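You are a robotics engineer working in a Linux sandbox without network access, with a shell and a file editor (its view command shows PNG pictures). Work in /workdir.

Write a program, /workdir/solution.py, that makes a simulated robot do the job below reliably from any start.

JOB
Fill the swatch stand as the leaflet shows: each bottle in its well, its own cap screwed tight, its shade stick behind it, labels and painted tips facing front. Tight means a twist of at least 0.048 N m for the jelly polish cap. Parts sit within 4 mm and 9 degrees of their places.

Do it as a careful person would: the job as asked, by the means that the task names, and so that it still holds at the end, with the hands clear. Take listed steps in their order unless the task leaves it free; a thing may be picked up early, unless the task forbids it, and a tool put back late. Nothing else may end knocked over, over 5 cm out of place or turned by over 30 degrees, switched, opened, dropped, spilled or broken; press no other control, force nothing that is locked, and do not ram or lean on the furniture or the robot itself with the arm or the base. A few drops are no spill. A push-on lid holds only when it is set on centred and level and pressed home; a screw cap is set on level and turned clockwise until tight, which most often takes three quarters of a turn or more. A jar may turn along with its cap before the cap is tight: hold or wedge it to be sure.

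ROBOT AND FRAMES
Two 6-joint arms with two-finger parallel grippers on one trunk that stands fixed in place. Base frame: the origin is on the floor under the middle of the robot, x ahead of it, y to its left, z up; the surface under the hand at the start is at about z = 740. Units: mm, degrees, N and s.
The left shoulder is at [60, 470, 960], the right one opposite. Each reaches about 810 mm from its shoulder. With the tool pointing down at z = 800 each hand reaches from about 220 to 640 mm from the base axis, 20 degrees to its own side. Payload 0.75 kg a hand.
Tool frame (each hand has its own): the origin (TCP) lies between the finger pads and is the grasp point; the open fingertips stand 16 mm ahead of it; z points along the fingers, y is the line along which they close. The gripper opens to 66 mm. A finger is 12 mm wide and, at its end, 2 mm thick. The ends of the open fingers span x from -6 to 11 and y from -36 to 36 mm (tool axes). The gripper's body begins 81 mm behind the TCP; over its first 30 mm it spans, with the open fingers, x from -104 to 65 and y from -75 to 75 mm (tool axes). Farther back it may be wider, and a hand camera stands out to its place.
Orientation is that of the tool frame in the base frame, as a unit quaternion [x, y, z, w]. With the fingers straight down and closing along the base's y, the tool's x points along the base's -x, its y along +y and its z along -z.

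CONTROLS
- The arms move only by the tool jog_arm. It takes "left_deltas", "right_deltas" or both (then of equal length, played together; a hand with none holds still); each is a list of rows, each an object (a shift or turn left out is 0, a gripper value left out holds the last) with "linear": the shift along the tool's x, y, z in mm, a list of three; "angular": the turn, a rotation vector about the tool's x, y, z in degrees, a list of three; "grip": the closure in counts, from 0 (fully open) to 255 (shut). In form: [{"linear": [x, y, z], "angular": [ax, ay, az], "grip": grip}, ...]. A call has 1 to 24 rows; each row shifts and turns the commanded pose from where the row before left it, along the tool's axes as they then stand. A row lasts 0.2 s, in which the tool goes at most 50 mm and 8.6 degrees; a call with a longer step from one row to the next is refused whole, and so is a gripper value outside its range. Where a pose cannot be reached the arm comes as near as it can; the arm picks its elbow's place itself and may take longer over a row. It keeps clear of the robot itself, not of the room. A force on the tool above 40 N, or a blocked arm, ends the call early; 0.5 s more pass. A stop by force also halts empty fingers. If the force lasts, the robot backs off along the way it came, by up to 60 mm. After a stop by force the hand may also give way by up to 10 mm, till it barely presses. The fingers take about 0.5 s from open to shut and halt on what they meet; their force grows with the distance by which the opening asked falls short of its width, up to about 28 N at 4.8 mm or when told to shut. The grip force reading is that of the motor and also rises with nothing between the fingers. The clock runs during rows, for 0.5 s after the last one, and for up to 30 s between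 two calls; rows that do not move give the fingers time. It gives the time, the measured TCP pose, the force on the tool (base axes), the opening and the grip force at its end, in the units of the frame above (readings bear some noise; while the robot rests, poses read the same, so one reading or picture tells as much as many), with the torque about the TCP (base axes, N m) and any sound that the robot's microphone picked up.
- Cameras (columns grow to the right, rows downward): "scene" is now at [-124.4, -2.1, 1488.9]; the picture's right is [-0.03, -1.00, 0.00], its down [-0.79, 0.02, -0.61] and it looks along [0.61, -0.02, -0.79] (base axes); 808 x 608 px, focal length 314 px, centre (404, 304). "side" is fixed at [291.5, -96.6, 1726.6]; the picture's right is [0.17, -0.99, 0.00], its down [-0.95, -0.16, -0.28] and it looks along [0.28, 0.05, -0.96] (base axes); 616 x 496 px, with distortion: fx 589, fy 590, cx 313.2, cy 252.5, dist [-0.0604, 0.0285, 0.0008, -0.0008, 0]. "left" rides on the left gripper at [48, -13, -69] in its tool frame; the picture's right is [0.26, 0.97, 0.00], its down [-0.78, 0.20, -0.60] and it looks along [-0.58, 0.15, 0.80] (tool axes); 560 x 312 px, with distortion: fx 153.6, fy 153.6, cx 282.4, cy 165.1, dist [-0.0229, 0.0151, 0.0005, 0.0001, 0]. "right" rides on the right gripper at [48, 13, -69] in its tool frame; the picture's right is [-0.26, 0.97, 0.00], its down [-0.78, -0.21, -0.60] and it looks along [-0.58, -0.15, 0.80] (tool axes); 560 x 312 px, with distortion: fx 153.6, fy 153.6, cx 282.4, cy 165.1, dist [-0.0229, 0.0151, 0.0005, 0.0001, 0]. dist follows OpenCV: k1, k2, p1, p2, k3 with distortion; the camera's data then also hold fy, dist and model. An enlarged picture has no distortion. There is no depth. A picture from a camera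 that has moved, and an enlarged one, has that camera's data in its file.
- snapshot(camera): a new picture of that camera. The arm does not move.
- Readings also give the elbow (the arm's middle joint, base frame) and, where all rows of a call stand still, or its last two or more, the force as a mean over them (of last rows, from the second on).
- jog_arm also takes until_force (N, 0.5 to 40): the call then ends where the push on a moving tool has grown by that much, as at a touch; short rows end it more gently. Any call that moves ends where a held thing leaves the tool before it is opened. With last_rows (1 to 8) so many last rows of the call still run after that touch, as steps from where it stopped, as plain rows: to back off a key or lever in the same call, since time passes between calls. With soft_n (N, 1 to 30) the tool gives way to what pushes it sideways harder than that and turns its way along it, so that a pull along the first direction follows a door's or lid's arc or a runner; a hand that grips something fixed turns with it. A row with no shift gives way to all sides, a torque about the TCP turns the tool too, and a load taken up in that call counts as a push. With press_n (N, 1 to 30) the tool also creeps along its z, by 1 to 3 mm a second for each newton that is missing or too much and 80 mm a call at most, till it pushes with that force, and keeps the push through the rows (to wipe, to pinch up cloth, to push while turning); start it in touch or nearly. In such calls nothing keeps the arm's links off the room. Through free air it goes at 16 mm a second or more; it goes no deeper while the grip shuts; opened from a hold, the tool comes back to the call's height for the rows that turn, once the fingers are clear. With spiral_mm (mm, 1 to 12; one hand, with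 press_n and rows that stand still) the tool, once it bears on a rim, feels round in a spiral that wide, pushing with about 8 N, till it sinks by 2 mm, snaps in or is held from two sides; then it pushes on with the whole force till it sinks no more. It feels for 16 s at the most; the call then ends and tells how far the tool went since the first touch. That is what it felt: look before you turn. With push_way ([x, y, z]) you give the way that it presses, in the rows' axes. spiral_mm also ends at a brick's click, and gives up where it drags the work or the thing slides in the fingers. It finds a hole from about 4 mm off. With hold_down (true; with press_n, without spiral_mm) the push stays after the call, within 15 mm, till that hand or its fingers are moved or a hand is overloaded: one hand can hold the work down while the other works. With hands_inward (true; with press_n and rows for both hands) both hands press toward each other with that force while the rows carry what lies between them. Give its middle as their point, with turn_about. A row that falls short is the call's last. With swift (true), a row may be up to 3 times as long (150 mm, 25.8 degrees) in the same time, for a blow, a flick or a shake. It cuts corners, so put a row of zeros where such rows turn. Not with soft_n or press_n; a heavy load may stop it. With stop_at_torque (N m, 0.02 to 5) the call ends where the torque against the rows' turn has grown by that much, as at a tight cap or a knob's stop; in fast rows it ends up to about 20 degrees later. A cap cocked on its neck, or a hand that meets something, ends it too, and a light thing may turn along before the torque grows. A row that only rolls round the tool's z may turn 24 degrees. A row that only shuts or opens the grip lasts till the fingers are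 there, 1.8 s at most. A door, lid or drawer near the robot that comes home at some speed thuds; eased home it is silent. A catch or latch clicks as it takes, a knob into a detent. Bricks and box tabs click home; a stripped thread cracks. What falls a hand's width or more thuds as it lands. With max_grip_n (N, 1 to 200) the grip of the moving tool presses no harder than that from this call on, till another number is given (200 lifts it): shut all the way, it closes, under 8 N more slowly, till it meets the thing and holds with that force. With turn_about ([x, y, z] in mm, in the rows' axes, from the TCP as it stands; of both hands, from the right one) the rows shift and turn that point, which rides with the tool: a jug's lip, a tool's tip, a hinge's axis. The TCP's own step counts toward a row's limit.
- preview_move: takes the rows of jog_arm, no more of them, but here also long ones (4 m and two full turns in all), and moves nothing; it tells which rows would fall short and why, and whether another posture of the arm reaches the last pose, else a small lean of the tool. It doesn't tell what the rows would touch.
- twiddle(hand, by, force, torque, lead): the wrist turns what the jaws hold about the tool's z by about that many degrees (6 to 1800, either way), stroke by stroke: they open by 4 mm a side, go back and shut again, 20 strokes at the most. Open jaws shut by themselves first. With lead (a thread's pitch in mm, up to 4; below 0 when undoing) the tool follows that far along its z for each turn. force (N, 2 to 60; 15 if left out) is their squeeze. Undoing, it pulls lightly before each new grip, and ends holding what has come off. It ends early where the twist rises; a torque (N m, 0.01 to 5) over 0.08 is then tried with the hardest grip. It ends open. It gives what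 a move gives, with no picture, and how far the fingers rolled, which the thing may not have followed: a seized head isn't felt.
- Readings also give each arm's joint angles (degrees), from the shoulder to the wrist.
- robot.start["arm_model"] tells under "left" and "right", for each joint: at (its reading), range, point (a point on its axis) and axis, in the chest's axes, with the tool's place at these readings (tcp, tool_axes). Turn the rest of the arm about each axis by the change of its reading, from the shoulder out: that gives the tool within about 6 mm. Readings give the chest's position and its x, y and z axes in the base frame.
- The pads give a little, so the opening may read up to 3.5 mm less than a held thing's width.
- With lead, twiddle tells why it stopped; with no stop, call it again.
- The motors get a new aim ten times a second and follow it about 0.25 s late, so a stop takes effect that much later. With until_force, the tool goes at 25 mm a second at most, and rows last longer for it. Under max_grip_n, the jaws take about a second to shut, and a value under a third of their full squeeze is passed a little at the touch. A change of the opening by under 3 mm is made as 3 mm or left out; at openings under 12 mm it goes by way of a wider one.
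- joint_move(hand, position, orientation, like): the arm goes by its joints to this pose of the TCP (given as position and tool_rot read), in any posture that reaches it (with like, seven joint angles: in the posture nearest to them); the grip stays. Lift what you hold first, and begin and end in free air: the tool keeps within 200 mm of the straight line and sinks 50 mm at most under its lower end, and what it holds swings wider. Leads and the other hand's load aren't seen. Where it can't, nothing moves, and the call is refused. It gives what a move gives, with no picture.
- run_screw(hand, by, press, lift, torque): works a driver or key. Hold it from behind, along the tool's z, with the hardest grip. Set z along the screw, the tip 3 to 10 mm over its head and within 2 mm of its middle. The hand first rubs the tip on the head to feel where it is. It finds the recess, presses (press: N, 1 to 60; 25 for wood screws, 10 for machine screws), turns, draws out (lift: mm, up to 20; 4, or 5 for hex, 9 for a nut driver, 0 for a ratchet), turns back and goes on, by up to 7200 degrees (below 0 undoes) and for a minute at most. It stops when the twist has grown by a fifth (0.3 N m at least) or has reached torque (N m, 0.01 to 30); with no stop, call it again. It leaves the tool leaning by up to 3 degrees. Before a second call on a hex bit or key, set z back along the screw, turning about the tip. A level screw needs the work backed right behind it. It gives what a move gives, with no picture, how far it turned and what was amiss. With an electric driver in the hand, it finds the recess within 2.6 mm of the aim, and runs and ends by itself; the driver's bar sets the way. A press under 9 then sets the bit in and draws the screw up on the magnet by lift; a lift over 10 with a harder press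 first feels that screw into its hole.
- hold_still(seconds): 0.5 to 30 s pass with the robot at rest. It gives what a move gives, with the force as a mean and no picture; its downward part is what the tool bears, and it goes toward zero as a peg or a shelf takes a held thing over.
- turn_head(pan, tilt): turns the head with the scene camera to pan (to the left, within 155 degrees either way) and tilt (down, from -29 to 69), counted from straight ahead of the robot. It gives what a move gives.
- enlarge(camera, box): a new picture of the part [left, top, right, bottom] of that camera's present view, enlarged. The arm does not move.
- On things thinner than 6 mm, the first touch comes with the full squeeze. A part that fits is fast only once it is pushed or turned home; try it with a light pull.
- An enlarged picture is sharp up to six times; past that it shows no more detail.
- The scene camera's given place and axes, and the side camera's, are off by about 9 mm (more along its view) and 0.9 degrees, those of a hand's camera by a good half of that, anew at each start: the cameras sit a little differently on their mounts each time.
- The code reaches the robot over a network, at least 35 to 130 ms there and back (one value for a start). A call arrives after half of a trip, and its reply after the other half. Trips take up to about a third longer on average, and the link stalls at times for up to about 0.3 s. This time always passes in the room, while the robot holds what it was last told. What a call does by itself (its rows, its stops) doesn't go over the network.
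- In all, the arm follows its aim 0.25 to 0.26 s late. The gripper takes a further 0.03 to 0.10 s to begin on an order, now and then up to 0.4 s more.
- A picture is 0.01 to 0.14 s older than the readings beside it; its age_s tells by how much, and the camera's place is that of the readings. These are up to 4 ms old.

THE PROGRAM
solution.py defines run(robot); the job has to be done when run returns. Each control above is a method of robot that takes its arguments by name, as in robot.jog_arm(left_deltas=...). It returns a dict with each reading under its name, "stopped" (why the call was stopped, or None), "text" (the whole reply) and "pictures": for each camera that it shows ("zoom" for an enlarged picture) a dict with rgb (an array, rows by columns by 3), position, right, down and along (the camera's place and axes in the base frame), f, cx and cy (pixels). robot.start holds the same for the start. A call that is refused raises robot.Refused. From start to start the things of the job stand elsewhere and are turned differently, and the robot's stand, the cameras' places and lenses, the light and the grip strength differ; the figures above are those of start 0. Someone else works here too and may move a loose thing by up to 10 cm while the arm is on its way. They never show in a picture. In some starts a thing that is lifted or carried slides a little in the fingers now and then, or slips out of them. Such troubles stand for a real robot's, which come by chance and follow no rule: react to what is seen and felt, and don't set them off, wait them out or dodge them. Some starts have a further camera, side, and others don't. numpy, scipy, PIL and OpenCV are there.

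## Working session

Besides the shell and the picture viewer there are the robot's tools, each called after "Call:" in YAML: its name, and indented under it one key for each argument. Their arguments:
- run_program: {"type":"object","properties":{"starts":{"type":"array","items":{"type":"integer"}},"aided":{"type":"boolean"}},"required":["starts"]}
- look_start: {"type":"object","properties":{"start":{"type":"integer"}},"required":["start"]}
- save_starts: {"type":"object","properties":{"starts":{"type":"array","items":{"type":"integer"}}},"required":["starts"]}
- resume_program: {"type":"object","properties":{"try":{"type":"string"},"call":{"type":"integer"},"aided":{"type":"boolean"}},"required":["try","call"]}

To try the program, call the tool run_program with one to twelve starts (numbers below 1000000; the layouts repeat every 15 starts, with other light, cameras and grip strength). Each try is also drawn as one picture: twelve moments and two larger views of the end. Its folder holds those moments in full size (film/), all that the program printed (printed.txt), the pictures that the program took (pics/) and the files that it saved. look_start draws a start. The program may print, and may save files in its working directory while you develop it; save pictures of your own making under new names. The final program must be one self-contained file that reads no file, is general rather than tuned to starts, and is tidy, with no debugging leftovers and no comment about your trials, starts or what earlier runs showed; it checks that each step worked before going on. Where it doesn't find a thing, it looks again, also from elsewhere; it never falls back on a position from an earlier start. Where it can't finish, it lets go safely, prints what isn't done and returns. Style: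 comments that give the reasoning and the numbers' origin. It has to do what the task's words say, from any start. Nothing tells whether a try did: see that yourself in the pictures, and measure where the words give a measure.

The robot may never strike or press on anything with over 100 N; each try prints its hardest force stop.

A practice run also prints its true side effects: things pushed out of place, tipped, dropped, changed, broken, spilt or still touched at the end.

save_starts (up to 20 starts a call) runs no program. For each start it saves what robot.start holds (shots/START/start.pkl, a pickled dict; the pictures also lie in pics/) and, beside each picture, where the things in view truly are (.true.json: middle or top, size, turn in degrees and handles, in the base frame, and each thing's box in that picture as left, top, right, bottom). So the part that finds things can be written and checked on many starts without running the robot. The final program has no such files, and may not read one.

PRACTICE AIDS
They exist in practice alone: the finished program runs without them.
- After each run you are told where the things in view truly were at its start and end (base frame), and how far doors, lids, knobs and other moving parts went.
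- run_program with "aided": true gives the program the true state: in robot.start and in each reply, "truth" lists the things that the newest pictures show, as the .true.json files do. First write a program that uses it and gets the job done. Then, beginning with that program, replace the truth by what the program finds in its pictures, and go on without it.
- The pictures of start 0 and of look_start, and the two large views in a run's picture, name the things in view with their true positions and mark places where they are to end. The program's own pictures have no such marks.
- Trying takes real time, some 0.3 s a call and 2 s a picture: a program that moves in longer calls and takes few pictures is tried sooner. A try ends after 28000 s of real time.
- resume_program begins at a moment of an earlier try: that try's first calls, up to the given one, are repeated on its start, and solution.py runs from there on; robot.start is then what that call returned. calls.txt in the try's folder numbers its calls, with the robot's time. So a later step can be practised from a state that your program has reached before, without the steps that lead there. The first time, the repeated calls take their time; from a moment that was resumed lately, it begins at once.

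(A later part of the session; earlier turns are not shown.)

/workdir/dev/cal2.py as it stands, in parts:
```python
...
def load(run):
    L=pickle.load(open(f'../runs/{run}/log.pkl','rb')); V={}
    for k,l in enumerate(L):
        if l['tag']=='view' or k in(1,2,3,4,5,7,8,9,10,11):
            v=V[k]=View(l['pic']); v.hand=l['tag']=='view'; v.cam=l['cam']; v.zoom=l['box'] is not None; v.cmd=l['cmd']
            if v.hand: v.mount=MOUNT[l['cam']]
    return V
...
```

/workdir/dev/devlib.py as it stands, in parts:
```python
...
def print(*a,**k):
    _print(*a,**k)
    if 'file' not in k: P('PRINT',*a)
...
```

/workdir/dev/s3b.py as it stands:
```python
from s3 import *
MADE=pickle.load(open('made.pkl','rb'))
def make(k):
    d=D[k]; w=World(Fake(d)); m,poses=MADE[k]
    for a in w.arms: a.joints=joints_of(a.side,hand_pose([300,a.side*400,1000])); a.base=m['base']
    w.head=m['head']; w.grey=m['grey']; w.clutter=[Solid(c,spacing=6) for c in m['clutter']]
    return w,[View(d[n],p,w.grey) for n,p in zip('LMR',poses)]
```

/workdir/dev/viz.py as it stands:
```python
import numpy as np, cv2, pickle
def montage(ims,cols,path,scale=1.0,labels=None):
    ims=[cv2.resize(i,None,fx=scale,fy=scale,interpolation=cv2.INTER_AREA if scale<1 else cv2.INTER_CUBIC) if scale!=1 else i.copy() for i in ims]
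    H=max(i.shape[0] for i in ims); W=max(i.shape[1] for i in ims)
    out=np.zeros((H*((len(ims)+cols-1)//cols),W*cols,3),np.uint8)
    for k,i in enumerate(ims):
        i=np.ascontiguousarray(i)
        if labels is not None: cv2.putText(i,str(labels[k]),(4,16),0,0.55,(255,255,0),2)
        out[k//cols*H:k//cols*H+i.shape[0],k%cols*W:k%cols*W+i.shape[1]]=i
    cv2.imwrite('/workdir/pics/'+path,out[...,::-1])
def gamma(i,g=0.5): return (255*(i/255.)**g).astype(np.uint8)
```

```bash
cd /workdir; cat src/g_work.py; cat dev/devlib.py
```

```text
# --------------------------------------------------------------------------------------
# The work
# --------------------------------------------------------------------------------------
CARRYING_GRIP = 24
# The pads slip on a cap at about 0.0075 N m for each newton of grip, so this grip tightens it to
# some twice what is asked, and to no more. A cap is taken as tight at half as much again as the
# 0.048 N m asked, which covers the noise of the reading.
TURNING_GRIP, TIGHT = 17, 0.072
# Where to aim when a part misses its hole. The hand's camera judges worst along its view, x.
SEEKING = [(0, 0), (0, 0), (-1, 0), (1, 0), (0, 0.8), (0, -0.8), (-2, 0), (2, 0)]


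class Job:
    def __init__(self, robot):
        self.robot, self.world = robot, World(robot)
        self.arms = self.world.arms

    # ---- getting about
    def room(self, arm, tool, *without):
        """The gap between a hand with its load and all else."""
        movers = hand_solids(tool, arm.opening)
        if arm.load:
            movers += [(solid, tool @ arm.load.place) for solid in arm.load.solids]
        return gap(movers, self.world.obstacles(*without) + self.world.fences())

    def travel(self, arm, end):
        """Swing to joint angles, rising on the way as far as is needed to clear everything."""
        def raised(joints, height):
            tool = arm.tool_at(joints)
            tool = above(tool, max(height - tool[2, 3], 0))
            back = unit((apply(arm.base, shoulder_of(arm.side)) - tool[:3, 3]) * (1, 1, 0))
            pulled = [arm.joints_for(shift(pull * back) @ tool) for pull in range(0, 60, 10)]
            return next((j for j in pulled if j[2] > min(joints[2], 30) - 1), pulled[-1]).clip(LOWEST, HIGHEST)

        def shortfall(stops):
            """How far the way falls short of a gap that widens to 15 mm away from its ends."""
            tools = [arm.tool_at(a + share * (b - a)) for a, b in zip([arm.joints] + stops, stops)
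                     for share in np.linspace(0, 1, 2 + int(abs(b - a).max() / 3))]
            ends = [(tool[:3, 3], self.room(arm, tool)) for tool in (tools[0], tools[-1])]
            return max(min(15, *(room + 0.2 * np.linalg.norm(tool[:3, 3] - point) for point, room in ends))
                       - self.room(arm, tool) for tool in tools)

        best = (np.inf, None)
        for height in (None, 80, 110, 140, 180, 220):
            stops = [end]
            if height:
                stops = [raised(joints, height) for joints in (arm.joints, end)
                         if arm.tool_at(joints)[2, 3] < height] + stops
            best = min(best, (shortfall(stops), stops), key=lambda way: way[0])
            if best[0] < 1.5:
                break
        arm.swing(*best[1])

    def park(self, *arms):
        """Take arms aside, out of each other's way and of the head's view."""
        for arm in arms:
            if abs(arm.joints - arm.parked).max() > 8:
                self.travel(arm, arm.parked)

    def look_round(self):
        self.park(*self.arms)
        self.world.survey()

    def begin(self):
        """Find everything, and learn from a few postures over the kit how the arms misread."""
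        for arm in self.arms:
            arm.swing(arm.parked)
        self.robot.turn_head(pan=0, tilt=48)
        self.world.survey()
        for arm in self.arms:
            for y in (250, 150, 330):
                self.travel(arm, joints_of(arm.side, hand_pose((310, arm.side * y, 875), 0, -15)))
                if self.world.calibrate_camera(arm):
                    break
            for x, y, z, yaw, tilt in ((-70, 150, 140, 0, 10), (-40, 90, 110, 0, 35),
                                       (-60, 130, 100, -35, 25), (-40, 220, 110, 10, 20)):
                self.travel(arm, arm.joints_for(hand_pose((x, arm.side * y, z), arm.side * yaw, tilt)))
                self.world.hand_view(arm)
            self.park(arm)

    # ---- taking and putting
    def take(self, part):
        """Take a part and lift it clear; or return at once if a closer look changes the plan."""
        arm, frame, (grasp, width, _, final), _ = next_step(self.world, part)
        planned, grasp = part.place, inverse(part.place) @ frame @ grasp

        def approach(height):
            return above(part.place @ grasp, height)

        self.park(*[other for other in self.arms if other is not arm])
        arm.open_to(width + SLACK)
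        self.travel(arm, arm.joints_for(approach(45)).clip(LOWEST, HIGHEST))
        for height, slack in ((22, 1.5), (0, 1), (0, 0.5)):
            self.world.watch(part, arm, slack)
            if height and np.linalg.norm(twist_between(planned, part.place) * (0.4, 0.4, 0.4, 1, 1, 1)) > 8:
                return
            if abs(twist_between(arm.tool, approach(height))[5]) > 5:
                arm.settle(approach(arm.tool[2, 3] - approach(0)[2, 3]), PINCH, 1.5, 3)
                arm.line(approach(height))
            arm.settle(approach(height), PINCH, 0.7 if height < 10 else 1.2)
        arm.shut(CARRYING_GRIP)
        if not width - 4 < arm.opening < width + 2.5:
            raise Trouble(f'the fingers shut to {arm.opening:.0f} mm on {part.name}, not to {width:.0f}')
        self.attach(part, arm)
        part.final_grip = final
        arm.line(above(arm.tool, part.lift), 4)
        self.world.watch_load(arm)

    def attach(self, part, arm):
        part.place = inverse(arm.tool) @ part.place
        part.holder, part.doubt, arm.load = arm, TAKEN, part

    def release(self, arm):
        part = arm.load
        part.place, part.holder, arm.load = part.pose, None, None
        arm.open_to(arm.opening + SLACK)

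    def hover(self, arm, frame, point, tolerance=0.6):
        """Hold the load at a pose, looking and correcting till a point of it is there."""
        part = arm.load
        for _ in range(4):
            arm.settle(frame @ inverse(part.place), apply(part.place, point), 0.8 * tolerance)
            self.world.watch_load(arm)
            miss = twist_between(part.pose, frame, point)
            if np.linalg.norm(miss[3:5]) < tolerance and np.linalg.norm(miss[:3]) < 2.5:
                break

    def press(self, arm, frame):
        """Lower the load toward a pose. The arm is soft: each mm too far presses with 0.7 N."""
        arm.line(frame @ inverse(arm.load.place), 2.5, free=False)

    def insert(self, arm, target):
        """Lead the load into its goal, mouth by mouth, and press it down."""
        part = arm.load
        for point, mouth in part.entries:
            flush = above(target, mouth - apply(target, point)[2])
            for x, y in SEEKING:
                self.hover(arm, shift((x, y, 3.5)) @ flush, point)
                self.press(arm, shift((x, y, -6)) @ flush)
                self.world.watch_load(arm)
                if apply(part.pose, point)[2] < mouth - 2.5:
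                    break
                arm.line(above(arm.tool, 7), 3, free=False)
            else:
                raise Trouble(f'{part.name} does not go in')
        for depth in (3, 6):
            self.press(arm, above(target, -depth))
            if part.pose[2, 3] < target[2, 3] + 3:
                return
        raise Trouble(f'{part.name} does not go all the way down')

    def put(self, part, regrip):
        """Carry a held part to its goal or to a stage, let go, and see that it stays there."""
        arm, target, _, final = next_step(self.world, part, regrip)
        height = part.lift + 5 if final else 18
        self.travel(arm, arm.joints_for(above(target, height) @ inverse(part.place)).clip(LOWEST, HIGHEST))
        view = self.world.watch_load(arm)
        if not final:
            self.hover(arm, above(target, 6), 0 * Z, 1.5)
            self.press(arm, above(target, -2))
            self.release(arm)
            part.place = shift((target[2, 3] - part.place[2, 3]) * Z) @ part.place
        elif isinstance(part, Cap):
            bottle = self.world.parts[part.shade]
            bottle.place = self.world.fit_at_rest(bottle, view, bottle.place, 0.6)[0]
            target = shift((apply(bottle.place, 40 * Z) - target[:3, 3]) * (1, 1, 0)) @ target
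            self.insert(arm, target)
            # Begin the thread before letting go, so that the cap can't tip.
            ways = [way for way in range(10, 61, 10)
                    if arm.reserve(target @ pose(turn(-way * Z)) @ inverse(part.place)) > -2]
            self.stroke(arm, part.pose, inverse(part.place), max(ways, default=0))
            self.release(arm)
        else:
            self.insert(arm, target)
            self.release(arm)
            part.place = target
        arm.line(above(arm.tool, 24))
        self.world.watch(part, arm)
        arm.line(above(arm.tool, 15), 10)

    # ---- screwing
    def stroke(self, arm, frame, grasp, angle, free=False):
        """Turn the hand clockwise about a cap's axis. Gripping, it aims 1.5 mm lower at the end,
        which follows the thread and keeps the cap pressed on."""
        upright = pose(turn(math.atan2(frame[1, 0], frame[0, 0]) / RAD * Z), frame[:3, 3])
        arm.follow([arm.joints_for(above(upright, 0 if free else -1.5 * share) @ pose(turn(-angle * share * Z)) @ grasp)
                    for share in eased(3 + int(abs(angle) / 9))], free)

    def plan_strokes(self, cap):
        """The arm, grasp, first yaw and angle of the longest stroke that is free, up to 120 degrees."""
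        others, best = self.world.obstacles(cap, self.world.parts[cap.shade]) + self.world.fences(), (-np.inf,)
        yaws = np.arange(150, -151, -10)
        for arm, tilt in product(self.arms, (20, 28, 36, 44, 52)):
            grasp, run = grasp_of(21, 0, tilt), 0
            for yaw in yaws:
                tool = pose(turn(yaw * Z), cap.place[:3, 3]) @ grasp
                free = arm.reserve(tool) > 5 and gap(hand_solids(tool, 16.4 + SLACK), others, 8) > 5
                run = run + 1 if free else 0
                angle = min(10 * (run - 1), 120)
                best = max(best, (angle - tilt - abs(yaw + angle / 2) / 20, arm, grasp, yaw + angle, angle),
                           key=lambda option: option[0])
        if best[4] < 20:
            raise Trouble(f'there is no room to turn {cap.name}')
        return best[1:]

    def twist(self, arm):
        """The torque with which a hand turns clockwise about the vertical. It is read about the
        tool's own axis, since only that joint has little friction."""
        torques = []
        for _ in range(3):
            arm.read(self.robot.hold_still(seconds=0.5))
            torques.append(arm.reply[arm.hand + '_wrist_torque'])
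        return np.mean(torques, 0) @ arm.reading[:3, 2] / arm.reading[2, 2]

    def tighten(self, cap):
        """Turn a cap stroke by stroke till the fingers slip on it twice with enough torque.
        The well holds the bottle."""
        bottle = self.world.parts[cap.shade]
        arm, grasp, yaw, angle = self.plan_strokes(cap)
        self.park(*[other for other in self.arms if other is not arm])

        def centre(turned=0):
            return pose(turn((yaw - turned) * Z), cap.place[:3, 3])

        def grip(turned, force):
            arm.settle(centre(turned) @ grasp, PINCH, 0.9, 3)
            arm.shut(force)
            if not 13 < arm.opening < 18:
                raise Trouble(f'the fingers missed {cap.name}')

        arm.open_to(16.4 + SLACK)
        self.travel(arm, arm.joints_for(above(centre(), 26) @ grasp))
        self.world.watch(cap, arm)
        arm.settle(above(centre(), 26) @ grasp, PINCH, 1.5, 3)
        arm.line(centre() @ grasp)
        self.world.watch(cap, arm, 0.5)
        firm = 0
        for turned in range(0, 1500, angle):        # the thread has about a turn and a half
            grip(0, TURNING_GRIP if turned < 800 else 28)
            self.stroke(arm, centre(), grasp, angle)
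            torque = self.twist(arm) if turned + angle > 200 else 0
            firm = firm + 1 if torque > TIGHT else 0
            if firm == 2:
                break
            arm.open_to(16.4 + SLACK)
            self.stroke(arm, centre(angle), grasp, -angle, True)
            cap.place[2, 3] = max(cap.place[2, 3] - angle / 150, 18)
        else:
            raise Trouble(f'{cap.name} does not get tight')
        # The bottle has been turned to the end of its play in the well: turn it back to the middle.
        back, turned = 8, angle
        for _ in range(3):
            self.stroke(arm, centre(turned), grasp, -back)
            arm.open_to(16.4 + SLACK)
            view = self.world.watch(cap, arm)
            bottle.place = self.world.fit_at_rest(bottle, view, bottle.place)[0]
            turned, back = turned - back, -turn_of(bottle.place)[2]
            if abs(back) < 3.5:
                break
            grip(turned, TURNING_GRIP)
        arm.open_to(16.4 + SLACK)
        arm.line(above(arm.tool, 30))
        cap.tight = True

    # ---- the whole
    def done(self, part):
        return part.is_at(part.goal) and getattr(part, 'tight', True)

    def recover(self):
        """After a mishap: let go of nothing that is truly held, get clear, and look afresh."""
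        for arm in self.arms:
            arm.jog([{}])
            if arm.load and arm.opening < 5:
                arm.load.place, arm.load.holder, arm.load = None, None, None
            if not arm.load:
                arm.open_to(min(arm.opening + SLACK, 36))
            if arm.tool[2, 3] < 130:
                arm.line(above(arm.tool, 40), 4)
        self.look_round()

    def finish(self, part):
        """Bring a part to its place, and after a mishap try again from how things then are."""
        mishaps = 0
        for _ in range(14):
            try:
                if self.done(part) or mishaps > 5:
                    return
                if part.place is None:
                    raise Trouble(f'{part.name} is not in sight')
                if part.holder:
                    self.put(part, regrip=mishaps in (2, 4))
                elif part.is_at(part.goal):
                    self.tighten(part)
                else:
                    self.take(part)
            except Trouble as trouble:
                print(f'Trying again, since {trouble}.')
                mishaps += 1
                self.recover()

    def work(self):
        self.begin()
        for _ in range(3):
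            for part in self.world.parts:
                if not isinstance(part, Cap) or self.done(self.world.parts[part.shade]):
                    self.finish(part)
            self.look_round()
            if all(map(self.done, self.world.parts)):
                break


def run(robot):
    job = Job(robot)
    try:
        job.work()
    except (Trouble, robot.Refused) as trouble:
        print(f'Stopped, since {trouble}.')
    left = [part.name for part in job.world.parts if not job.done(part)]
    print('Not done: ' + ', '.join(left) if left else 'The stand is filled and the caps are tight.')


# ---------------- development aids ----------------
import pickle,time,traceback,functools,os
np.set_printoptions(precision=1,suppress=True,linewidth=200)
LOG=open('out.txt','w'); NPIC=[0]; T0=time.time(); R=[None]; FITS=[]
def P(*a): print(*[('%.2f'%x if isinstance(x,(float,np.floating)) else x) for x in a],file=LOG,flush=True)
_print=print
def print(*a,**k):
    _print(*a,**k)
    if 'file' not in k: P('PRINT',*a)
def draw(im,view,pts,col):
    for u in view.project(pts)[0]:
        if np.all(abs(u)<5000): cv2.circle(im,tuple(np.round(u*16).astype(int)),8,col,-1,cv2.LINE_AA,4)
def tw(T): return np.r_[T[:3,3],turn_of(T)]
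def lean(T): return np.r_[T[:3,3],T[:2,2]/RAD,math.atan2(T[1,0],T[0,0])/RAD] if T[2,2]>.9 else np.r_[T[:3,3],T[:3,2]*100]
def save(w,view,tag,parts=(),kit=True):
    im=(255*(view.image.clip(0,255)/255)**.7).astype(np.uint8)
    if kit: draw(im,view,visible_marks(view,LANDMARKS,HERE,w.screens(view))[::2,0],(255,255,0))
    for p in parts:
        if p.place is not None: draw(im,view,visible_marks(view,p.solids,p.pose,w.screens(view,p),True)[:,0],(255,0,0) if p.shade==5 else (0,255,0))
    if view.arm: im=np.ascontiguousarray(im[::-1,::-1])
    cv2.putText(im,f'{NPIC[0]} {tag}',(4,16),0,.5,(255,0,0),2)
    cv2.imwrite(f'v{NPIC[0]:03d}.jpg',im[...,::-1],[cv2.IMWRITE_JPEG_QUALITY,93])
    pickle.dump(dict(rgb=view.image.clip(0,255).astype(np.uint8),f=view.focal,c=view.centre,pose=view.pose,arm=view.arm and view.arm.hand,tag=tag,state=state(w)),open(f'v{NPIC[0]:03d}.pkl','wb'))
    NPIC[0]+=1; return NPIC[0]-1
class Proxy:
    def __init__(s,robot,calls=0): s._r=robot; s.calls=calls; s.start=robot.start; s.Refused=robot.Refused; s.truth=None; s.clock=0; s.pics=0
    def __getattr__(s,k):
        def f(**kw):
            r=getattr(s._r,k)(**kw); s.calls+=1; s.pics+=k in('enlarge','snapshot')
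            if r.get('truth') and k in('enlarge','snapshot'): s.truth=r['truth']
            s.clock=r.get('clock',s.clock)
            snd=[l for l in r.get('text','').split('\n') if 'sound' in l or 'heard' in l or 'short' in l]
            if r.get('stopped') or snd: P('   !!',s.calls,k,r.get('stopped'),snd)
            return r
        return f
def things(t):
    if isinstance(t,dict): t=t.get('things',None) or [x for v in t.values() if isinstance(v,(list,dict)) for x in things(v)]
    return t or []
def truth_of(w,p):
    if not R[0].truth or p.place is None: return ''
    st=[t for t in things(R[0].truth) if 'stand' in t['name']]
    c=[t for t in things(R[0].truth) if p.name.split()[0] in t['name']]
    if not c: return ''
    o=np.array(ORIGIN); m=apply(p.pose,{'b':20,'c':4.3,'s':50}[p.name[0]]*Z)+o
    t=min(c,key=lambda t:np.linalg.norm(np.array(t['centre'])-m)); return 'TRUE-est %s y%s t%s'%(np.array(t['centre'])-m,t.get('yaw'),t.get('tilt'))
try: K=int(os.getcwd().split('start')[-1].split('_')[0])
except Exception: K=0
ORIGIN=[583.5 if K%15 in(3,12,13,14) else 533.5,-98 if K%15==11 else -48,772]
def state(w):
    return dict(calls=R[0].calls,arms=[{k:v for k,v in a.__dict__.items() if k not in('robot','load','reply')} for a in w.arms],
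        parts=[{k:(v.hand if k=='holder' and v else v) for k,v in p.__dict__.items() if k not in('solids',)} for p in w.parts],
        clutter=[c.corners for c in w.clutter],rest={k:v for k,v in w.__dict__.items() if k not in('robot','arms','parts','clutter','lastview')})
def put_state(w,d):
    w.__dict__.update(d['rest']); w.clutter=[Solid(c,spacing=6) for c in d['clutter']]
    for a,x in zip(w.arms,d['arms']): a.__dict__.update(x)
    for p,x in zip(w.parts,d['parts']):
        p.__dict__.update({k:v for k,v in x.items() if k not in('goal','seats')})
        if p.holder: p.holder=w.arms[p.holder=='right']; p.holder.load=p
def wrap(cls,name):
    def deco(f):
        g=getattr(cls,name); setattr(cls,name,lambda *a,**k:f(g,*a,**k))
    return deco
@wrap(World,'fit')
def _(g,w,*a):
    r=g(w,*a); FITS.append('%.2f'%r[2]); return r
@wrap(World,'hand_view')
def _(g,w,arm,*a):
    T=arm.tool; v=g(w,arm,*a); w.lastview=v; v.twist=twist_between(T,arm.tool); FITS.clear()
    if not a: P('  cal',save(w,v,'cal'),v.share,v.twist,'bias',arm.bias)
    return v
def seen(g,w,p,tag,*a):
    T=p.pose
    try: return g(w,*a)
    finally:
        v=w.lastview; P('  %s'%tag,save(w,v,tag+' '+p.name,[p]),'#%d'%R[0].calls,'kit %.2f %.1f'%(v.share,np.linalg.norm(v.twist[3:])),'/'.join(FITS),'d',twist_between(T,p.pose),'at',lean(p.pose),truth_of(w,p))
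@wrap(World,'watch')
def _(g,w,p,*a): return seen(g,w,p,'see',p,*a)
@wrap(World,'watch_load')
def _(g,w,arm): return seen(g,w,arm.load,'held',arm)
@wrap(World,'find')
def _(g,w,parts,views):
    m=g(w,parts,views); P('FIND','#%d'%R[0].calls,[save(w,v,'scene',w.parts) for v in views if not hasattr(v,'saved') and not setattr(v,'saved',1)],' '.join('%s%s:%s'%(p.name[0],p.shade+1,'-' if p.place is None else '%.0f'%(10*m[p]-.5)+('' if any(p.is_at(s) for s in p.seats) else str(lean(p.place).round().astype(int)))) for p in parts)); return m
@wrap(World,'calibrate_camera')
def _(g,w,arm):
    r=g(w,arm); P('mount',arm.hand,r,twist_between(arm.told_mount,arm.mount)); return r
_next=next_step
def next_step(w,p,*a):
    t=time.process_time(); r=_next(w,p,*a); arm,T,g,fin=r; tool=T@g[0]
    P(' plan',arm.hand,'tilt %.0f'%(math.acos(-tool[2,2])/RAD),'res %.0f'%arm.reserve(tool),lean(T).round(),'final' if fin else '','cpu %.1f'%(time.process_time()-t)); return r
def step(name):
    @wrap(Job,name)
    def _(g,j,*a,**k):
        pickle.dump(dict(state(j.world),pics={c:{**x,'rgb':x['rgb'][:,:,:1]*0} for c,x in R[0].start['pictures'].items()}),open(f'ck{R[0].calls}.pkl','wb'))
        P(name.upper(),*[x.name for x in a if isinstance(x,Part)],k or '','#%d clock %.0f real %.0f cpu %.0f'%(R[0].calls,R[0].clock,time.time()-T0,time.process_time())); return g(j,*a,**k)
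for n in('take','put','tighten','recover','look_round'): step(n)
@wrap(Job,'press')
def _(g,j,arm,T):
    g(j,arm,T); P('  press',twist_between(T,arm.load.pose),'z %.1f'%arm.load.pose[2,3])
@wrap(Job,'twist')
def _(g,j,arm):
    r=g(j,arm); P('  twist %.3f'%r,'#%d'%R[0].calls,arm.opening,arm.reply[arm.hand+'_grip_force'],apply(arm.tool,PINCH)); return r
@wrap(Job,'plan_strokes')
def _(g,j,cap):
    r=g(j,cap); P(' strokes',r[0].hand,'tilt %.0f'%(math.acos(-r[1][2,2])/RAD),r[2:]); return r
@wrap(Arm,'shut')
def _(g,arm,f):
    g(arm,f)
    if f!=TURNING_GRIP: P('  shut',arm.opening,arm.reply[arm.hand+'_grip_force'])
_run=run
def run(robot):
    R[0]=Proxy(robot)
    if RESUME:
        d=pickle.load(open('/workdir/runs/'+RESUME,'rb')); robot.start['pictures']=d['pics']; R[0].calls=d['calls']
        @wrap(Job,'begin')
        def _(g,j): put_state(j.world,d)
    try: _run(R[0])
    except Exception: P(traceback.format_exc()); _print('CRASH')
    P('END #%d clock %.0f real %.0f cpu %.0f pics %d'%(R[0].calls,R[0].clock,time.time()-T0,time.process_time(),R[0].pics))
```

```bash
cd /workdir/runs; for k in 120 123 128 131; do wc -l 016_start$k/out.txt; done; ls 016_start131 | grep -v -E '^v[0-9]+|^ck' ; grep -n -m1 'TAKE cap 01' 016_start131/out.txt; awk '/TAKE cap 01/{f=1} f{print; n++} n>75{exit}' 016_start131/out.txt | cut -c1-230
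```

```text
1967 016_start120/out.txt
1546 016_start123/out.txt
1899 016_start128/out.txt
307 016_start131/out.txt
calls.txt
film
film.png
out.txt
pics
printed.txt
solution.py
203:TAKE cap 01 Snow  #533 clock 733 real 732 cpu 34
TAKE cap 01 Snow  #533 clock 733 real 732 cpu 34
 plan right tilt 36 res 24 [ -61. -280.    6.   -1.    0.   60.]  cpu 0.0
  see 122 #537 kit 0.71 1.6 0.94 d [ 2.  -0.5 -0.5  0.6 -3.4 -0.8] at [ -60.  -283.8    5.    -1.2   -1.6   -0.7] TRUE-est [-0.4  3.9  0.8] y-90.0 t0
  see 123 #540 kit 0.71 1.5 0.94 d [-0.   0.4 -0.1 -0.2  0.2  0.1] at [ -60.2 -283.6    5.1   -0.8   -1.6   -0.8] TRUE-est [-0.2  3.7  0.6] y-90.0 t0
  see 124 #543 kit 0.67 1.2 0.87 d [-0.1 -0.  -0.   0.   0.2  0.1] at [ -60.2 -283.5    5.2   -0.8   -1.5   -0.8] TRUE-est [-0.3  3.6  0.5] y-90.0 t0
  shut 15.30 20.90
  held 125 #547 kit 0.73 0.8 0.83 d [-1.6  0.1 -0.   1.4 -1.3  1. ] at [ -58.9 -281.9   45.5   -0.8   -0.4   -0. ] TRUE-est [0.5 4.  0.2] y-88.0 t1
PUT cap 01 Snow {'regrip': False} #547 clock 756 real 751 cpu 34
 plan right tilt 38 res 17 [  0. 115.  20.   0.   0. -45.] final cpu 0.0
  held 126 #550 kit 0.78 1.3 0.76 d [ 0.3  0.   0.  -0.3  1.  -1. ] at [ -0.2 119.1  59.5  -0.6   0.1 -44.1] TRUE-est [ 2.7 -0.1  0.2] y-132.0 t1
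  held 127 #557 kit 0.82 1.2 0.75 d [ 0.2 -0.1 -0.   0.1  0.  -1.2] at [ -0.  113.7  50.9  -0.3  -0.1 -45.6] TRUE-est [ 1.5  0.3 -0.2] y-134.0 t2
  held 128 #564 kit 0.84 0.8 0.77 d [ 0.1 -0.1  0.  -0.3  0.1 -0.7] at [ -1.8 113.9  53.1  -0.3   0.2 -45. ] TRUE-est [2.3 0.1 0.6] y-133.0 t2
  held 129 #571 kit 0.85 1.2 0.78 d [-0.  -0.2  0.1 -0.1  0.2 -1.1] at [ -0.1 114.3  49.7  -0.1   0.1 -44.8] TRUE-est [ 1.6 -0.3  0. ] y-133.0 t2
  held 130 #578 kit 0.83 0.8 0.78 d [-0.1 -0.1  0.  -0.3 -0.1 -0.7] at [ -0.7 112.6  50.1   0.4   0.8 -45. ] TRUE-est [2.2 0.3 0.6] y-133.0 t3
  press [-0.3  0.3 -0.1 -0.  -0.8 -7.5] z 37.5
  held 131 #580 kit 0.85 0.6 0.81 d [-0.1  0.1 -0.  -0.3  0.  -0.5] at [  0.2 113.9  37.    0.4   0.4 -45.1] TRUE-est [1.3 0.1 0.7] y-133.0 t3
  held 132 #587 kit 0.86 0.5 0.89 d [-0.  -0.   0.1 -0.3 -0.1 -0.4] at [  0.7 116.2  32.1  -0.2  -0.1 -44.6] TRUE-est [ 1.9 -0.1  0.6] y-133.0 t2
  held 133 #594 kit 0.87 0.8 0.86 d [-0.1 -0.1  0.  -0.5  0.  -0.6] at [  0.  115.3  33.2  -0.1   0.2 -44.6] TRUE-est [1.5 0.7 0.5] y-133.0 t2
  held 134 #599 kit 0.88 1.1 0.88 d [-0.2 -0.1  0.  -0.6  0.2 -0.8] at [  0.1 114.7  28.7   0.3   0.2 -45.1] TRUE-est [1.4 0.2 0. ] y-133.0 t2
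  press [ 0.5 -0.3 -0.1  2.   1.5  6.5] z 27.5
  held 135 #601 kit 0.88 0.8 0.85 d [-0.1 -0.   0.  -0.5  0.2 -0.5] at [  2.  116.3  27.   -0.3  -0.4 -45.1] TRUE-est [ 1.6  0.7 -0.3] y-133.0 t1
  held 136 #609 kit 0.87 0.5 0.82 d [-0.2 -0.  -0.   0.2 -0.2 -0.4] at [  1.3 114.8  30.   -0.3  -0.6 -45.1] TRUE-est [ 2.2  0.3 -0.3] y-133.0 t1
  held 137 #616 kit 0.88 0.8 0.82 d [-0.1 -0.  -0.  -0.6  0.2 -0.6] at [  1.1 115.8  32.9   0.2  -0.  -45.5] TRUE-est [ 2.4  0.2 -0.2] y-134.0 t2
  held 138 #620 kit 0.88 0.6 0.83 d [-0.   0.1 -0.  -0.4  0.2 -0.4] at [  0.  114.9  29.7   0.    0.  -44.8] TRUE-est [ 1.5  0.1 -0. ] y-133.0 t1
  press [ 0.1 -0.5  0.   1.2  0.4  1.2] z 22.2
  held 139 #622 kit 0.87 1.0 0.83 d [-0.1 -0.   0.  -0.4  0.2 -0.8] at [  1.3 115.3  21.4  -0.6  -0.1 -44.9] TRUE-est [2.2 0.7 0.3] y-133.0 t1
  press [ 0.4 -0.5 -0.   1.8  1.4  5.2] z 22.2
  see 140 #627 kit 0.85 1.6 0.97 d [ 0.1 -1.4 -0.  -1.2 -0.1 -0.8] at [  1.6 115.6  21.4  -1.7  -0.2 -55.3] TRUE-est [2.  0.4 0.3] y-143.0 t0
TIGHTEN cap 01 Snow  #628 clock 850 real 883 cpu 37
 strokes left tilt 36 (np.int64(10), 100)
  see 141 #634 kit 0.84 1.8 0.93 d [ 0.1  0.2  0.2 -0.9 -0.   0.3] at [  0.7 115.6  21.8  -1.5  -0.2 -55.1] TRUE-est [ 2.9  0.5 -0.1] y-143.0 t0
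  see 142 #639 kit 0.86 1.0 0.88 d [-0.   0.3  0.1  0.1  0.1  0. ] at [  0.9 115.6  21.8  -1.2  -0.2 -54.9] TRUE-est [ 2.7  0.4 -0.1] y-143.0 t0
  twist 0.005 #654 15.30 15.70 [  2.8 116.3  38.3]
  twist -0.069 #662 15.30 15.20 [  2.6 116.5  37.5]
  twist -0.034 #672 15.60 14.90 [  2.7 117.   36.7]
  twist 0.144 #679 15.60 14.20 [  2.9 115.1  37.2]
  twist 0.158 #687 15.60 14.40 [  2.8 115.2  37.7]
  see 143 #690 kit 0.66 1.7 0.92 d [-0.5 -0.   0.5  0.1  1.4 -0.6] at [  0.9 117.1  17.4  -1.2   0.3 -54.4] TRUE-est [ 1.7 -1.1  0.3] y46.0 t0
TAKE cap 02 Coral  #691 clock 982 real 1073 cpu 38
 plan right tilt 28 res 35 [ -10. -236.    6.   -0.    0.   74.]  cpu 0.0
  see 144 #695 kit 0.80 1.0 1.00 d [ 1.2 -0.5  0.6  0.1 -1.4 -0.7] at [  -9.8 -236.9    5.2   -0.9   -0.9   -0.5] TRUE-est [-0.6  2.   0.5] y-90.0 t0
  see 145 #703 kit 0.80 0.7 1.00 d [-0.3  0.2 -0.  -0.   1.   0.4] at [  -9.8 -235.9    5.6   -0.6   -0.6   -0.5] TRUE-est [-0.6  0.9  0.1] y-90.0 t0
  see 146 #710 kit 0.81 1.5 0.99 d [-0.1  0.  -0.  -0.   0.1  0.2] at [  -9.9 -235.8    5.8   -0.6   -0.5   -0.5] TRUE-est [-0.6  0.8 -0.1] y-90.0 t0
  shut 15.30 20.60
  held 147 #716 kit 0.85 0.5 0.81 d [ 0.5  0.  -0.   0.1 -0.4  1.3] at [ -10.  -237.2   42.2   -0.4   -1.    -0.5] TRUE-est [ 0.5  1.3 -0.5] y-90.0 t1
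PUT cap 02 Coral {'regrip': False} #716 clock 1020 real 1099 cpu 39
 plan right tilt 27 res 20 [  0.  69.  20.   0.   0. -60.] final cpu 0.0
  held 148 #719 kit 0.79 1.4 0.83 d [ 0.2 -0.  -0.1  0.6  0.8 -1.2] at [  3.7  64.8  59.4  -1.4   1.2 -60.5] TRUE-est [1.9 0.1 0.3] y-150.0 t1
  held 149 #726 kit 0.81 1.0 0.80 d [ 0.3 -0.   0.3 -0.5 -0.4 -0.6] at [  2.5  68.4  53.7  -0.2  -0.2 -59.4] TRUE-est [ 2.   0.6 -0. ] y-150.0 t1
  held 150 #733 kit 0.80 1.2 0.80 d [ 0.1  0.2  0.1 -0.9 -0.2 -0.8] at [  0.4  69.7  53.1  -0.1   0.5 -59.9] TRUE-est [2.1 0.3 0.6] y-150.0 t1
  held 151 #740 kit 0.80 0.5 0.78 d [ 0.2 -0.   0.1 -0.1  0.1 -0.4] at [  0.1  70.4  53.2   0.   -0.3 -60.1] TRUE-est [1.4 0.7 0.5] y-151.0 t1
  held 152 #747 kit 0.81 1.2 0.81 d [ 0.2 -0.1  0.1 -1.   0.2 -0.5] at [  0.8  68.1  53.2   0.5  -0.  -60.3] TRUE-est [1.7 0.9 0.5] y-151.0 t2
  press [-0.2  0.1 -0.2  0.3 -2.7 -2.1] z 42.9
  held 153 #749 kit 0.79 0.9 0.76 d [-0.2  0.1  0.1 -0.7  0.1 -0.6] at [  1.3  67.1  42.3   0.2   0.4 -60.1] TRUE-est [2.2 0.9 0.4] y-151.0 t1
  held 154 #755 kit 0.82 0.7 0.79 d [-0.2  0.  -0.  -0.6 -0.2 -0.5] at [  1.2  69.6  31.2  -0.2  -0.1 -60.5] TRUE-est [ 1.3  0.4 -0.5] y-151.0 t1
  press [-0.1 -0.2 -0.  -0.1 -0.9  1.1] z 22.1
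  held 155 #757 kit 0.84 0.8 0.65/0.63 d [-0.2  0.   0.  -0.5 -0.2 -0.6] at [  1.   68.7  21.4  -0.1   0.4 -60. ] TRUE-est [1.5 0.2 0.3] y-150.0 t1
  press [ 0.2 -0.5  0.   1.8  0.3  4.8] z 21.8
  see 156 #762 kit 0.25 3.3 0.15 d [0. 0. 0. 0. 0. 0.] at [  7.4  68.7  24.1  -0.8  -0.1 -80.3] TRUE-est [ 1.1  3.3 -2.4] y-170.0 t0
PRINT Trying again, since cap 02 Coral is not where it was thought to be.
RECOVER  #762 clock 1076 real 1160 cpu 40
LOOK_ROUND  #767 clock 1083 real 1164 cpu 40
FIND #773 [157, 158, 159] b1:6[ 25 120   0   0   0  88] b2:6 b3:5[-5 28  0  0  0 -7] b4:9[  2 -19 -12   5   1   0] b5:10[  1 -66 -13   3   2  -1] b6:10 c1:5[-15 103   8   4 100   1] c2:7[  6  72  24  -1   0 -79] c3:9 c4:9 c5:7 c6:
TAKE cap 02 Coral  #773 clock 1090 real 1188 cpu 56
 plan right tilt 29 res 16 [ 6. 72. 24. -1. -0. 11.]  cpu 0.0
  see 160 #777 kit 0.57 3.1 0.73 d [-0.1 -0.1  0.9 -1.2 -0.5 -0.4] at [  4.8  72.   23.6  -1.    0.  -78.2] TRUE-est [ 3.7  0.  -1.9] y-170.0 t0
  see 161 #785 kit 0.52 1.4 0.77 d [-0.1 -0.   1.7 -0.6  0.3 -0.4] at [  4.3  72.3  23.2  -1.    0.1 -76.5] TRUE-est [ 4.3 -0.3 -1.5] y-170.0 t0
  see 162 #792 kit 0.47 1.2 0.73 d [ 0.  -0.1  1.1 -0.2 -0.1 -0.7] at [  4.1  72.2  22.5  -1.1   0.  -75.4] TRUE-est [ 4.5 -0.2 -0.8] y-170.0 t0
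  shut 15.30 21.50
  held 163 #801 kit 0.54 0.7 0.48/0.57/0.30 d [-0.2 -9.4 -0.5  2.6  0.8  1.5] at [  6.   74.2  61.3 -10.3   0.1 -75.9] TRUE-est [ 3.2 -0.2 -2.5] y-170.0 t1
PUT cap 02 Coral {'regrip': False} #801 clock 1143 real 1219 cpu 57
 plan right tilt 19 res 5 [  0.  69.  20.   0.   0. -60.] final cpu 0.0
  held 164 #803 kit 0.42 2.9 0.53/0.51/0.54 d [ 0.5 -0.8  0.2 -3.2 -0.7  0.5] at [-11.7  58.   36.8   1.9   2.1 -59.8] TRUE-est [ 4.  -0.2 -2.1] y-154.0 t13
   !! 809 jog_arm None ['right hand out of reach, approached as far as the arm can: row 4 (row 4: joint 2 at its end (1 is at the shoulder); short by 6.0 mm and 0.0 degrees)']
  held 165 #810 kit 0.20 0.5 0.52/0.56/0.43 d [-0.1 -0.3 -0.1 -0.7 -0.3  0.1] at [ -1.3  70.4  79.3  -2.   -1.7 -60.2] TRUE-est [  3.   -1.2 -20.6] y-154.0 t11
  held 166 #817 kit 0.27 7.3 0.57/0.53/0.52 d [-0.4  0.4 -0.1 -1.6 -1.1 -7. ] at [ -0.8  70.1  51.1  -1.1  -0.8 -60.3] TRUE-est [9.4 5.  6.6] y-155.0 t8
```

View /workdir/start0/pics/000_scene.png

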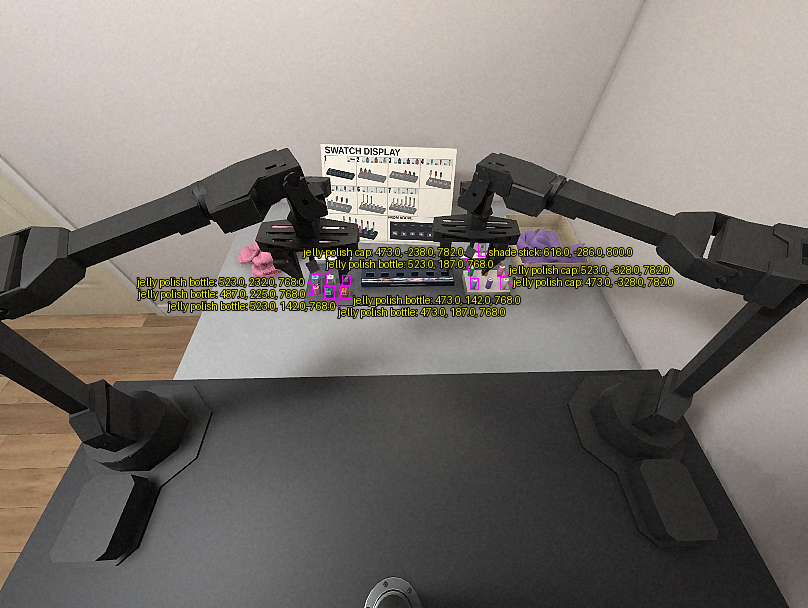

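```bash
cd /workdir; ls shots/ shots/100 shots/100/pics; python -c "
import json
d=json.load(open('shots/100/pics/000_scene.true.json'))
print(type(d)); 
print(json.dumps(d)[:2500])"; cat runs/016_start131/printed.txt | tail -20 | cut -c1-300; tail -12 runs/016_start131/out.txt | cut -c1-250
```

```text
shots/:
0
1
10
11
12
13
14
2
3
4
5
6
7
8
9
Trying again, since cap 02 Coral is not where it was thought to be.
Trying again, since the right arm was stopped: stopped in row 16 (right hand): the arm was blocked; the commanded pose is now the measured one.
Stopped, since the right arm was stopped: stopped in row 9 (right hand): the force on the tool passed its limit at 47 N (the readings are from after the stop); the commanded pose is now the measured one.
Not done: bottle 01 Snow, bottle 03 Ice, bottle 04 Blush, bottle 05 Dusk, cap 01 Snow, cap 02 Coral, cap 03 Ice, cap 04 Blush, cap 05 Dusk, cap 06 Reef, stick 01 Snow, stick 02 Coral, stick 03 Ice, stick 04 Blush, stick 05 Dusk, stick 06 Reef
   !! 885 jog_arm None ['right hand out of reach, approached as far as the arm can: row 2 (row 2: the arm is stretched; short by 8.0 mm and 1.0 degrees)']
   !! 886 jog_arm None ['right hand out of reach, approached as far as the arm can: row 9 (row 9: joint 1 at its end (1 is at the shoulder); short by 38.0 mm and 4.0 degrees)']
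   !! 889 jog_arm None ['right hand out of reach, approached as far as the arm can: row 4 (row 4: the arm is stretched; short by 8.0 mm and 1.0 degrees)']
   !! 891 jog_arm None ['right hand out of reach, approached as far as the arm can: row 5 (row 5: joint 1 at its end (1 is at the shoulder); short by 13.0 mm and 1.0 degrees)']
   !! 892 jog_arm stopped in row 16 (right hand): the arm was blocked; the commanded pose is now the measured one []
PRINT Trying again, since the right arm was stopped: stopped in row 16 (right hand): the arm was blocked; the commanded pose is now the measured one.
RECOVER  #892 clock 1390 real 1459 cpu 60
LOOK_ROUND  #894 clock 1392 real 1460 cpu 60
   !! 896 jog_arm stopped in row 9 (right hand): the force on the tool passed its limit at 47 N (the readings are from after the stop); the commanded pose is now the measured one []
PRINT Stopped, since the right arm was stopped: stopped in row 9 (right hand): the force on the tool passed its limit at 47 N (the readings are from after the stop); the commanded pose is now the measured one.
PRINT Not done: bottle 01 Snow, bottle 03 Ice, bottle 04 Blush, bottle 05 Dusk, cap 01 Snow, cap 02 Coral, cap 03 Ice, cap 04 Blush, cap 05 Dusk, cap 06 Reef, stick 01 Snow, stick 02 Coral, stick 03 Ice, stick 04 Blush, stick 05 Dusk, stick 06 Reef
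END #896 clock 1400 real 1468 cpu 60 pics 181ls: cannot access 'shots/100': No such file or directory
ls: cannot access 'shots/100/pics': No such file or directory
Traceback (most recent call last):
  File "<string>", line 3, in <module>
    d=json.load(open('shots/100/pics/000_scene.true.json'))
                ~~~~^^^^^^^^^^^^^^^^^^^^^^^^^^^^^^^^^^^^^^
FileNotFoundError: [Errno 2] No such file or directory: 'shots/100/pics/000_scene.true.json'
```

```bash
cd /workdir; ls runs; du -sh runs; cat dev/ctl0.py; cat dev/fake.py; cat dev/mon.py; cat dev/lib.py; ls runs/016_start131/pics | head; cat runs/016_start131/pics/$(ls runs/016_start131/pics | grep json | tail -1) | head -c 1500
```

```text
002_start1
003_start0
004_start0
005_start17
005_start2
006_start2
006_start33
007_start2
008_start11
008_start2
008_start3
008_start8
009_start2
010_start2
011_start2
012_start2
013_start2
014_start17
014_start2
015_start100
015_start101
015_start102
015_start103
015_start104
015_start105
015_start106
015_start109
015_start110
015_start111
015_start112
015_start113
016_start120
016_start123
016_start128
016_start131
11G	runs
class Arm:
    def __init__(s,robot,hand):
        s.robot=robot; s.hand=hand
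        s.c=np.array([0,.3,-.3,.2,.25,0]); s.h=np.array([.2,.7,.55,.5,.3,.5]); s.grip=0
    def read(s,r):
        s.r=r; s.T=rpose(r,s.hand); s.q=ik(s.hand,s.T); s.width=r[s.hand+'_gripper_width']
        if r['stopped']: print('STOP',r['stopped'])
    def reset(s,T):
        r=s.robot.joint_move(hand=s.hand,position=T[:3,3].tolist(),orientation=Rot.from_matrix(T[:3,:3]).as_quat().tolist())
        s.cmd=T; s.read(r)
    def send(s,Ts,rest=1,grip=None,**kw):
        rows=[]
        for T in Ts: rows+=rows_to(s.cmd,T,45,8); s.cmd=T
        rows+=[{} for _ in range(rest)]
        if grip is not None: rows[0]['grip']=grip
        for i in range(0,len(rows),24): r=s.robot.jog_arm(**{s.hand+'_deltas':rows[i:i+24]},**kw)
        s.read(r); return r
    def line(s,T,mm=25,deg=6):
        A=s.T; w=rotvec(A[:3,:3].T@T[:3,:3]); d=T[:3,3]-A[:3,3]
        n=int(math.ceil(1.5*max(np.linalg.norm(d)/mm,np.linalg.norm(w)/deg)))+2
        q=s.q; lag=s.q-ik(s.hand,s.cmd); Ts=[]
        for i in range(1,n+1):
            u=i/n; u=u*u*(3-2*u); qn=ik(s.hand,pose(A[:3,:3]@rotmat(w*u),A[:3,3]+u*d))
            k=np.clip(abs(qn-q)/.05,0,1); lag=lag+k*(s.c-np.sign(qn-q)*s.h-lag); q=qn
            Ts.append(fk(s.hand,q-lag))
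        s.send(Ts,2)
    def err(s,T): return np.r_[s.T[:3,3]-T[:3,3],rotvec(s.T[:3,:3]@T[:3,:3].T)]
    def settle(s,T,n=5,tol=0.3,verbose=False):
        qt=ik(s.hand,T)
        for it in range(n):
            e=s.err(T)
            if verbose: print('   ',it,e,'dq',qt-s.q,'lag',s.q-ik(s.hand,s.cmd))
            if np.linalg.norm(e[:3])<tol and np.linalg.norm(e[3:])<0.4: break
            qc=ik(s.hand,s.cmd); d=qt-s.q; sg=np.sign(d); lag=s.q-qc
            slack=np.maximum(0,(lag-(s.c-sg*s.h*.8))*sg)
            step=np.where(abs(d)>[.015,.015,.025,.1,.08,.15],d+sg*slack,0)
            s.send([fk(s.hand,qc+step*.7),fk(s.hand,qc+step)],1)
        return it
# kinematic dry run with faked vision: catches crashes and bad ways
from s3b import *
import traceback
k=int(sys.argv[1]); w0,views=make(k); w0.find(w0.parts,views)
base=shift(-np.array([583.5 if k%15 in(3,12,13,14) else 533.5,-98 if k%15==11 else -48,772]))
class Rb:
    Refused=KeyError
    def __init__(s):
        s.start=pickle.load(open('../shots/0/start.pkl','rb')); s.r=dict(s.start); s.t=0; s.n=0
        s.T={h:pose(Rotation.from_quat(s.r[h+'_tool_rot']).as_matrix(),s.r[h+'_position']) for h in('left','right')}
    def jog_arm(s,**k):
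        for h in s.T:
            for row in k.get(h+'_deltas',[]):
                s.T[h]=s.T[h]@pose(turn(row.get('angular',[0,0,0])),row.get('linear',[0,0,0])); s.t+=.2
                if 'grip' in row: s.r[h+'_gripper_width']=66*(1-row['grip']/255) if row['grip']<255 else s.r[h+'_gripper_width']-13.5; s.t+=1
            s.r[h+'_position']=s.T[h][:3,3]; s.r[h+'_tool_rot']=Rotation.from_matrix(s.T[h][:3,:3]).as_quat(); s.r[h+'_wrist_torque']=[0,0,.1]
        s.t+=.6; s.n+=1; s.r['stopped']=None; return dict(s.r)
    def hold_still(s,seconds): return s.jog_arm()
    def turn_head(s,**k): pass
rb=Rb(); Arm.USUAL_LAGS={1:np.zeros(6),-1:np.zeros(6)}
def survey(w):
    if w.head is None:
        w.head=1; w.clutter=w0.clutter
        for a in w.arms: a.base=base
        for p,q in zip(w.parts,w0.parts): p.place=q.place
World.survey=survey; World.calibrate_camera=lambda *a:True; World.hand_view=World.watch=World.watch_load=lambda *a:None; World.fit_at_rest=lambda w,p,v,g,*a:(g,1)
for n in('take','put','tighten'):
    def f(j,p,g=getattr(Job,n),n=n,**k):
        t=time.time(); c=rb.t; g(j,p,**k); print(n[:2]+p.name[0]+str(p.shade+1),'%.0f/%.0f'%(time.time()-t,rb.t-c),end='; ')
    setattr(Job,n,f)
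sw=Arm.swing
def swing(a,*st):
    L=sys._getframe(1).f_locals
    if 'best' in L and L['best'][0]>1.5: print('\nSHORT %.1f'%L['best'][0],a.hand,a.tool[:3,3].round(),a.tool_at(st[-1])[:3,3].round())
    sw(a,*st)
Arm.swing=swing
ps=Job.plan_strokes
def f(j,c): r=ps(j,c); print('[',r[0].hand,'%.0f'%(math.acos(-r[1][2,2])/RAD),*r[2:],end=']'); return r
Job.plan_strokes=f
run(rb); print(rb.t,rb.n)
import sys,glob,cv2
from viz import *
d=sorted(glob.glob('/workdir/runs/'+sys.argv[1]+'*'))[-1]; ids=[]
for a in sys.argv[2].split(','):
    ids+=list(range(int(a.split('-')[0]),int(a.split('-')[1])+1)) if '-' in a else [int(a)]
ims=[cv2.imread(f'{d}/v{i:03d}.jpg') for i in ids]; ims=[i[...,::-1] for i in ims if i is not None]
H=min(i.shape[0] for i in ims); ims=[cv2.resize(i,None,fx=H/i.shape[0],fy=H/i.shape[0],interpolation=cv2.INTER_AREA) for i in ims]
montage(ims,int(sys.argv[3]) if len(sys.argv)>3 else 3,'a.png',float(sys.argv[4]) if len(sys.argv)>4 else 1)
import glob,pickle,sys,time
for _f in sorted(glob.glob('/workdir/src/[a-y]_*.py')): exec(compile(open(_f).read(),_f,'exec'))
from viz import *
np.set_printoptions(precision=2,suppress=True,linewidth=200)
def draw(im,view,marks,col=(0,255,0),sc=1):
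    for u in view.project(marks[:,0] if marks.ndim==3 else marks)[0]:
        if np.all(abs(u)<5000): cv2.circle(im,tuple(np.round(((u+.5)*sc-.5)*16).astype(int)),10,col,-1,cv2.LINE_AA,4)
    return im
def rgb(v,g=.7): return gamma(v.image,g)
def load_view(path):
    d=pickle.load(open(path,'rb')); v=View(dict(rgb=d['rgb'],f=d['f'],cx=d['c'][0]+.5,cy=d['c'][1]+.5),d['pose']); v.d=d; return v
000_left.json
000_left.png
000_right.json
000_right.png
000_scene.json
000_scene.png
000_side.json
000_side.png
005_zoom.json
005_zoom.png
{"position": [442.0, -84.9, 1213.3], "right": [-0.3153, 0.888, 0.3347], "down": [0.2656, -0.256, 0.9295], "along": [0.9111, 0.382, -0.1551], "f": 228.5, "cx": 283.3, "cy": 211.9, "age_s": 0.045}
```

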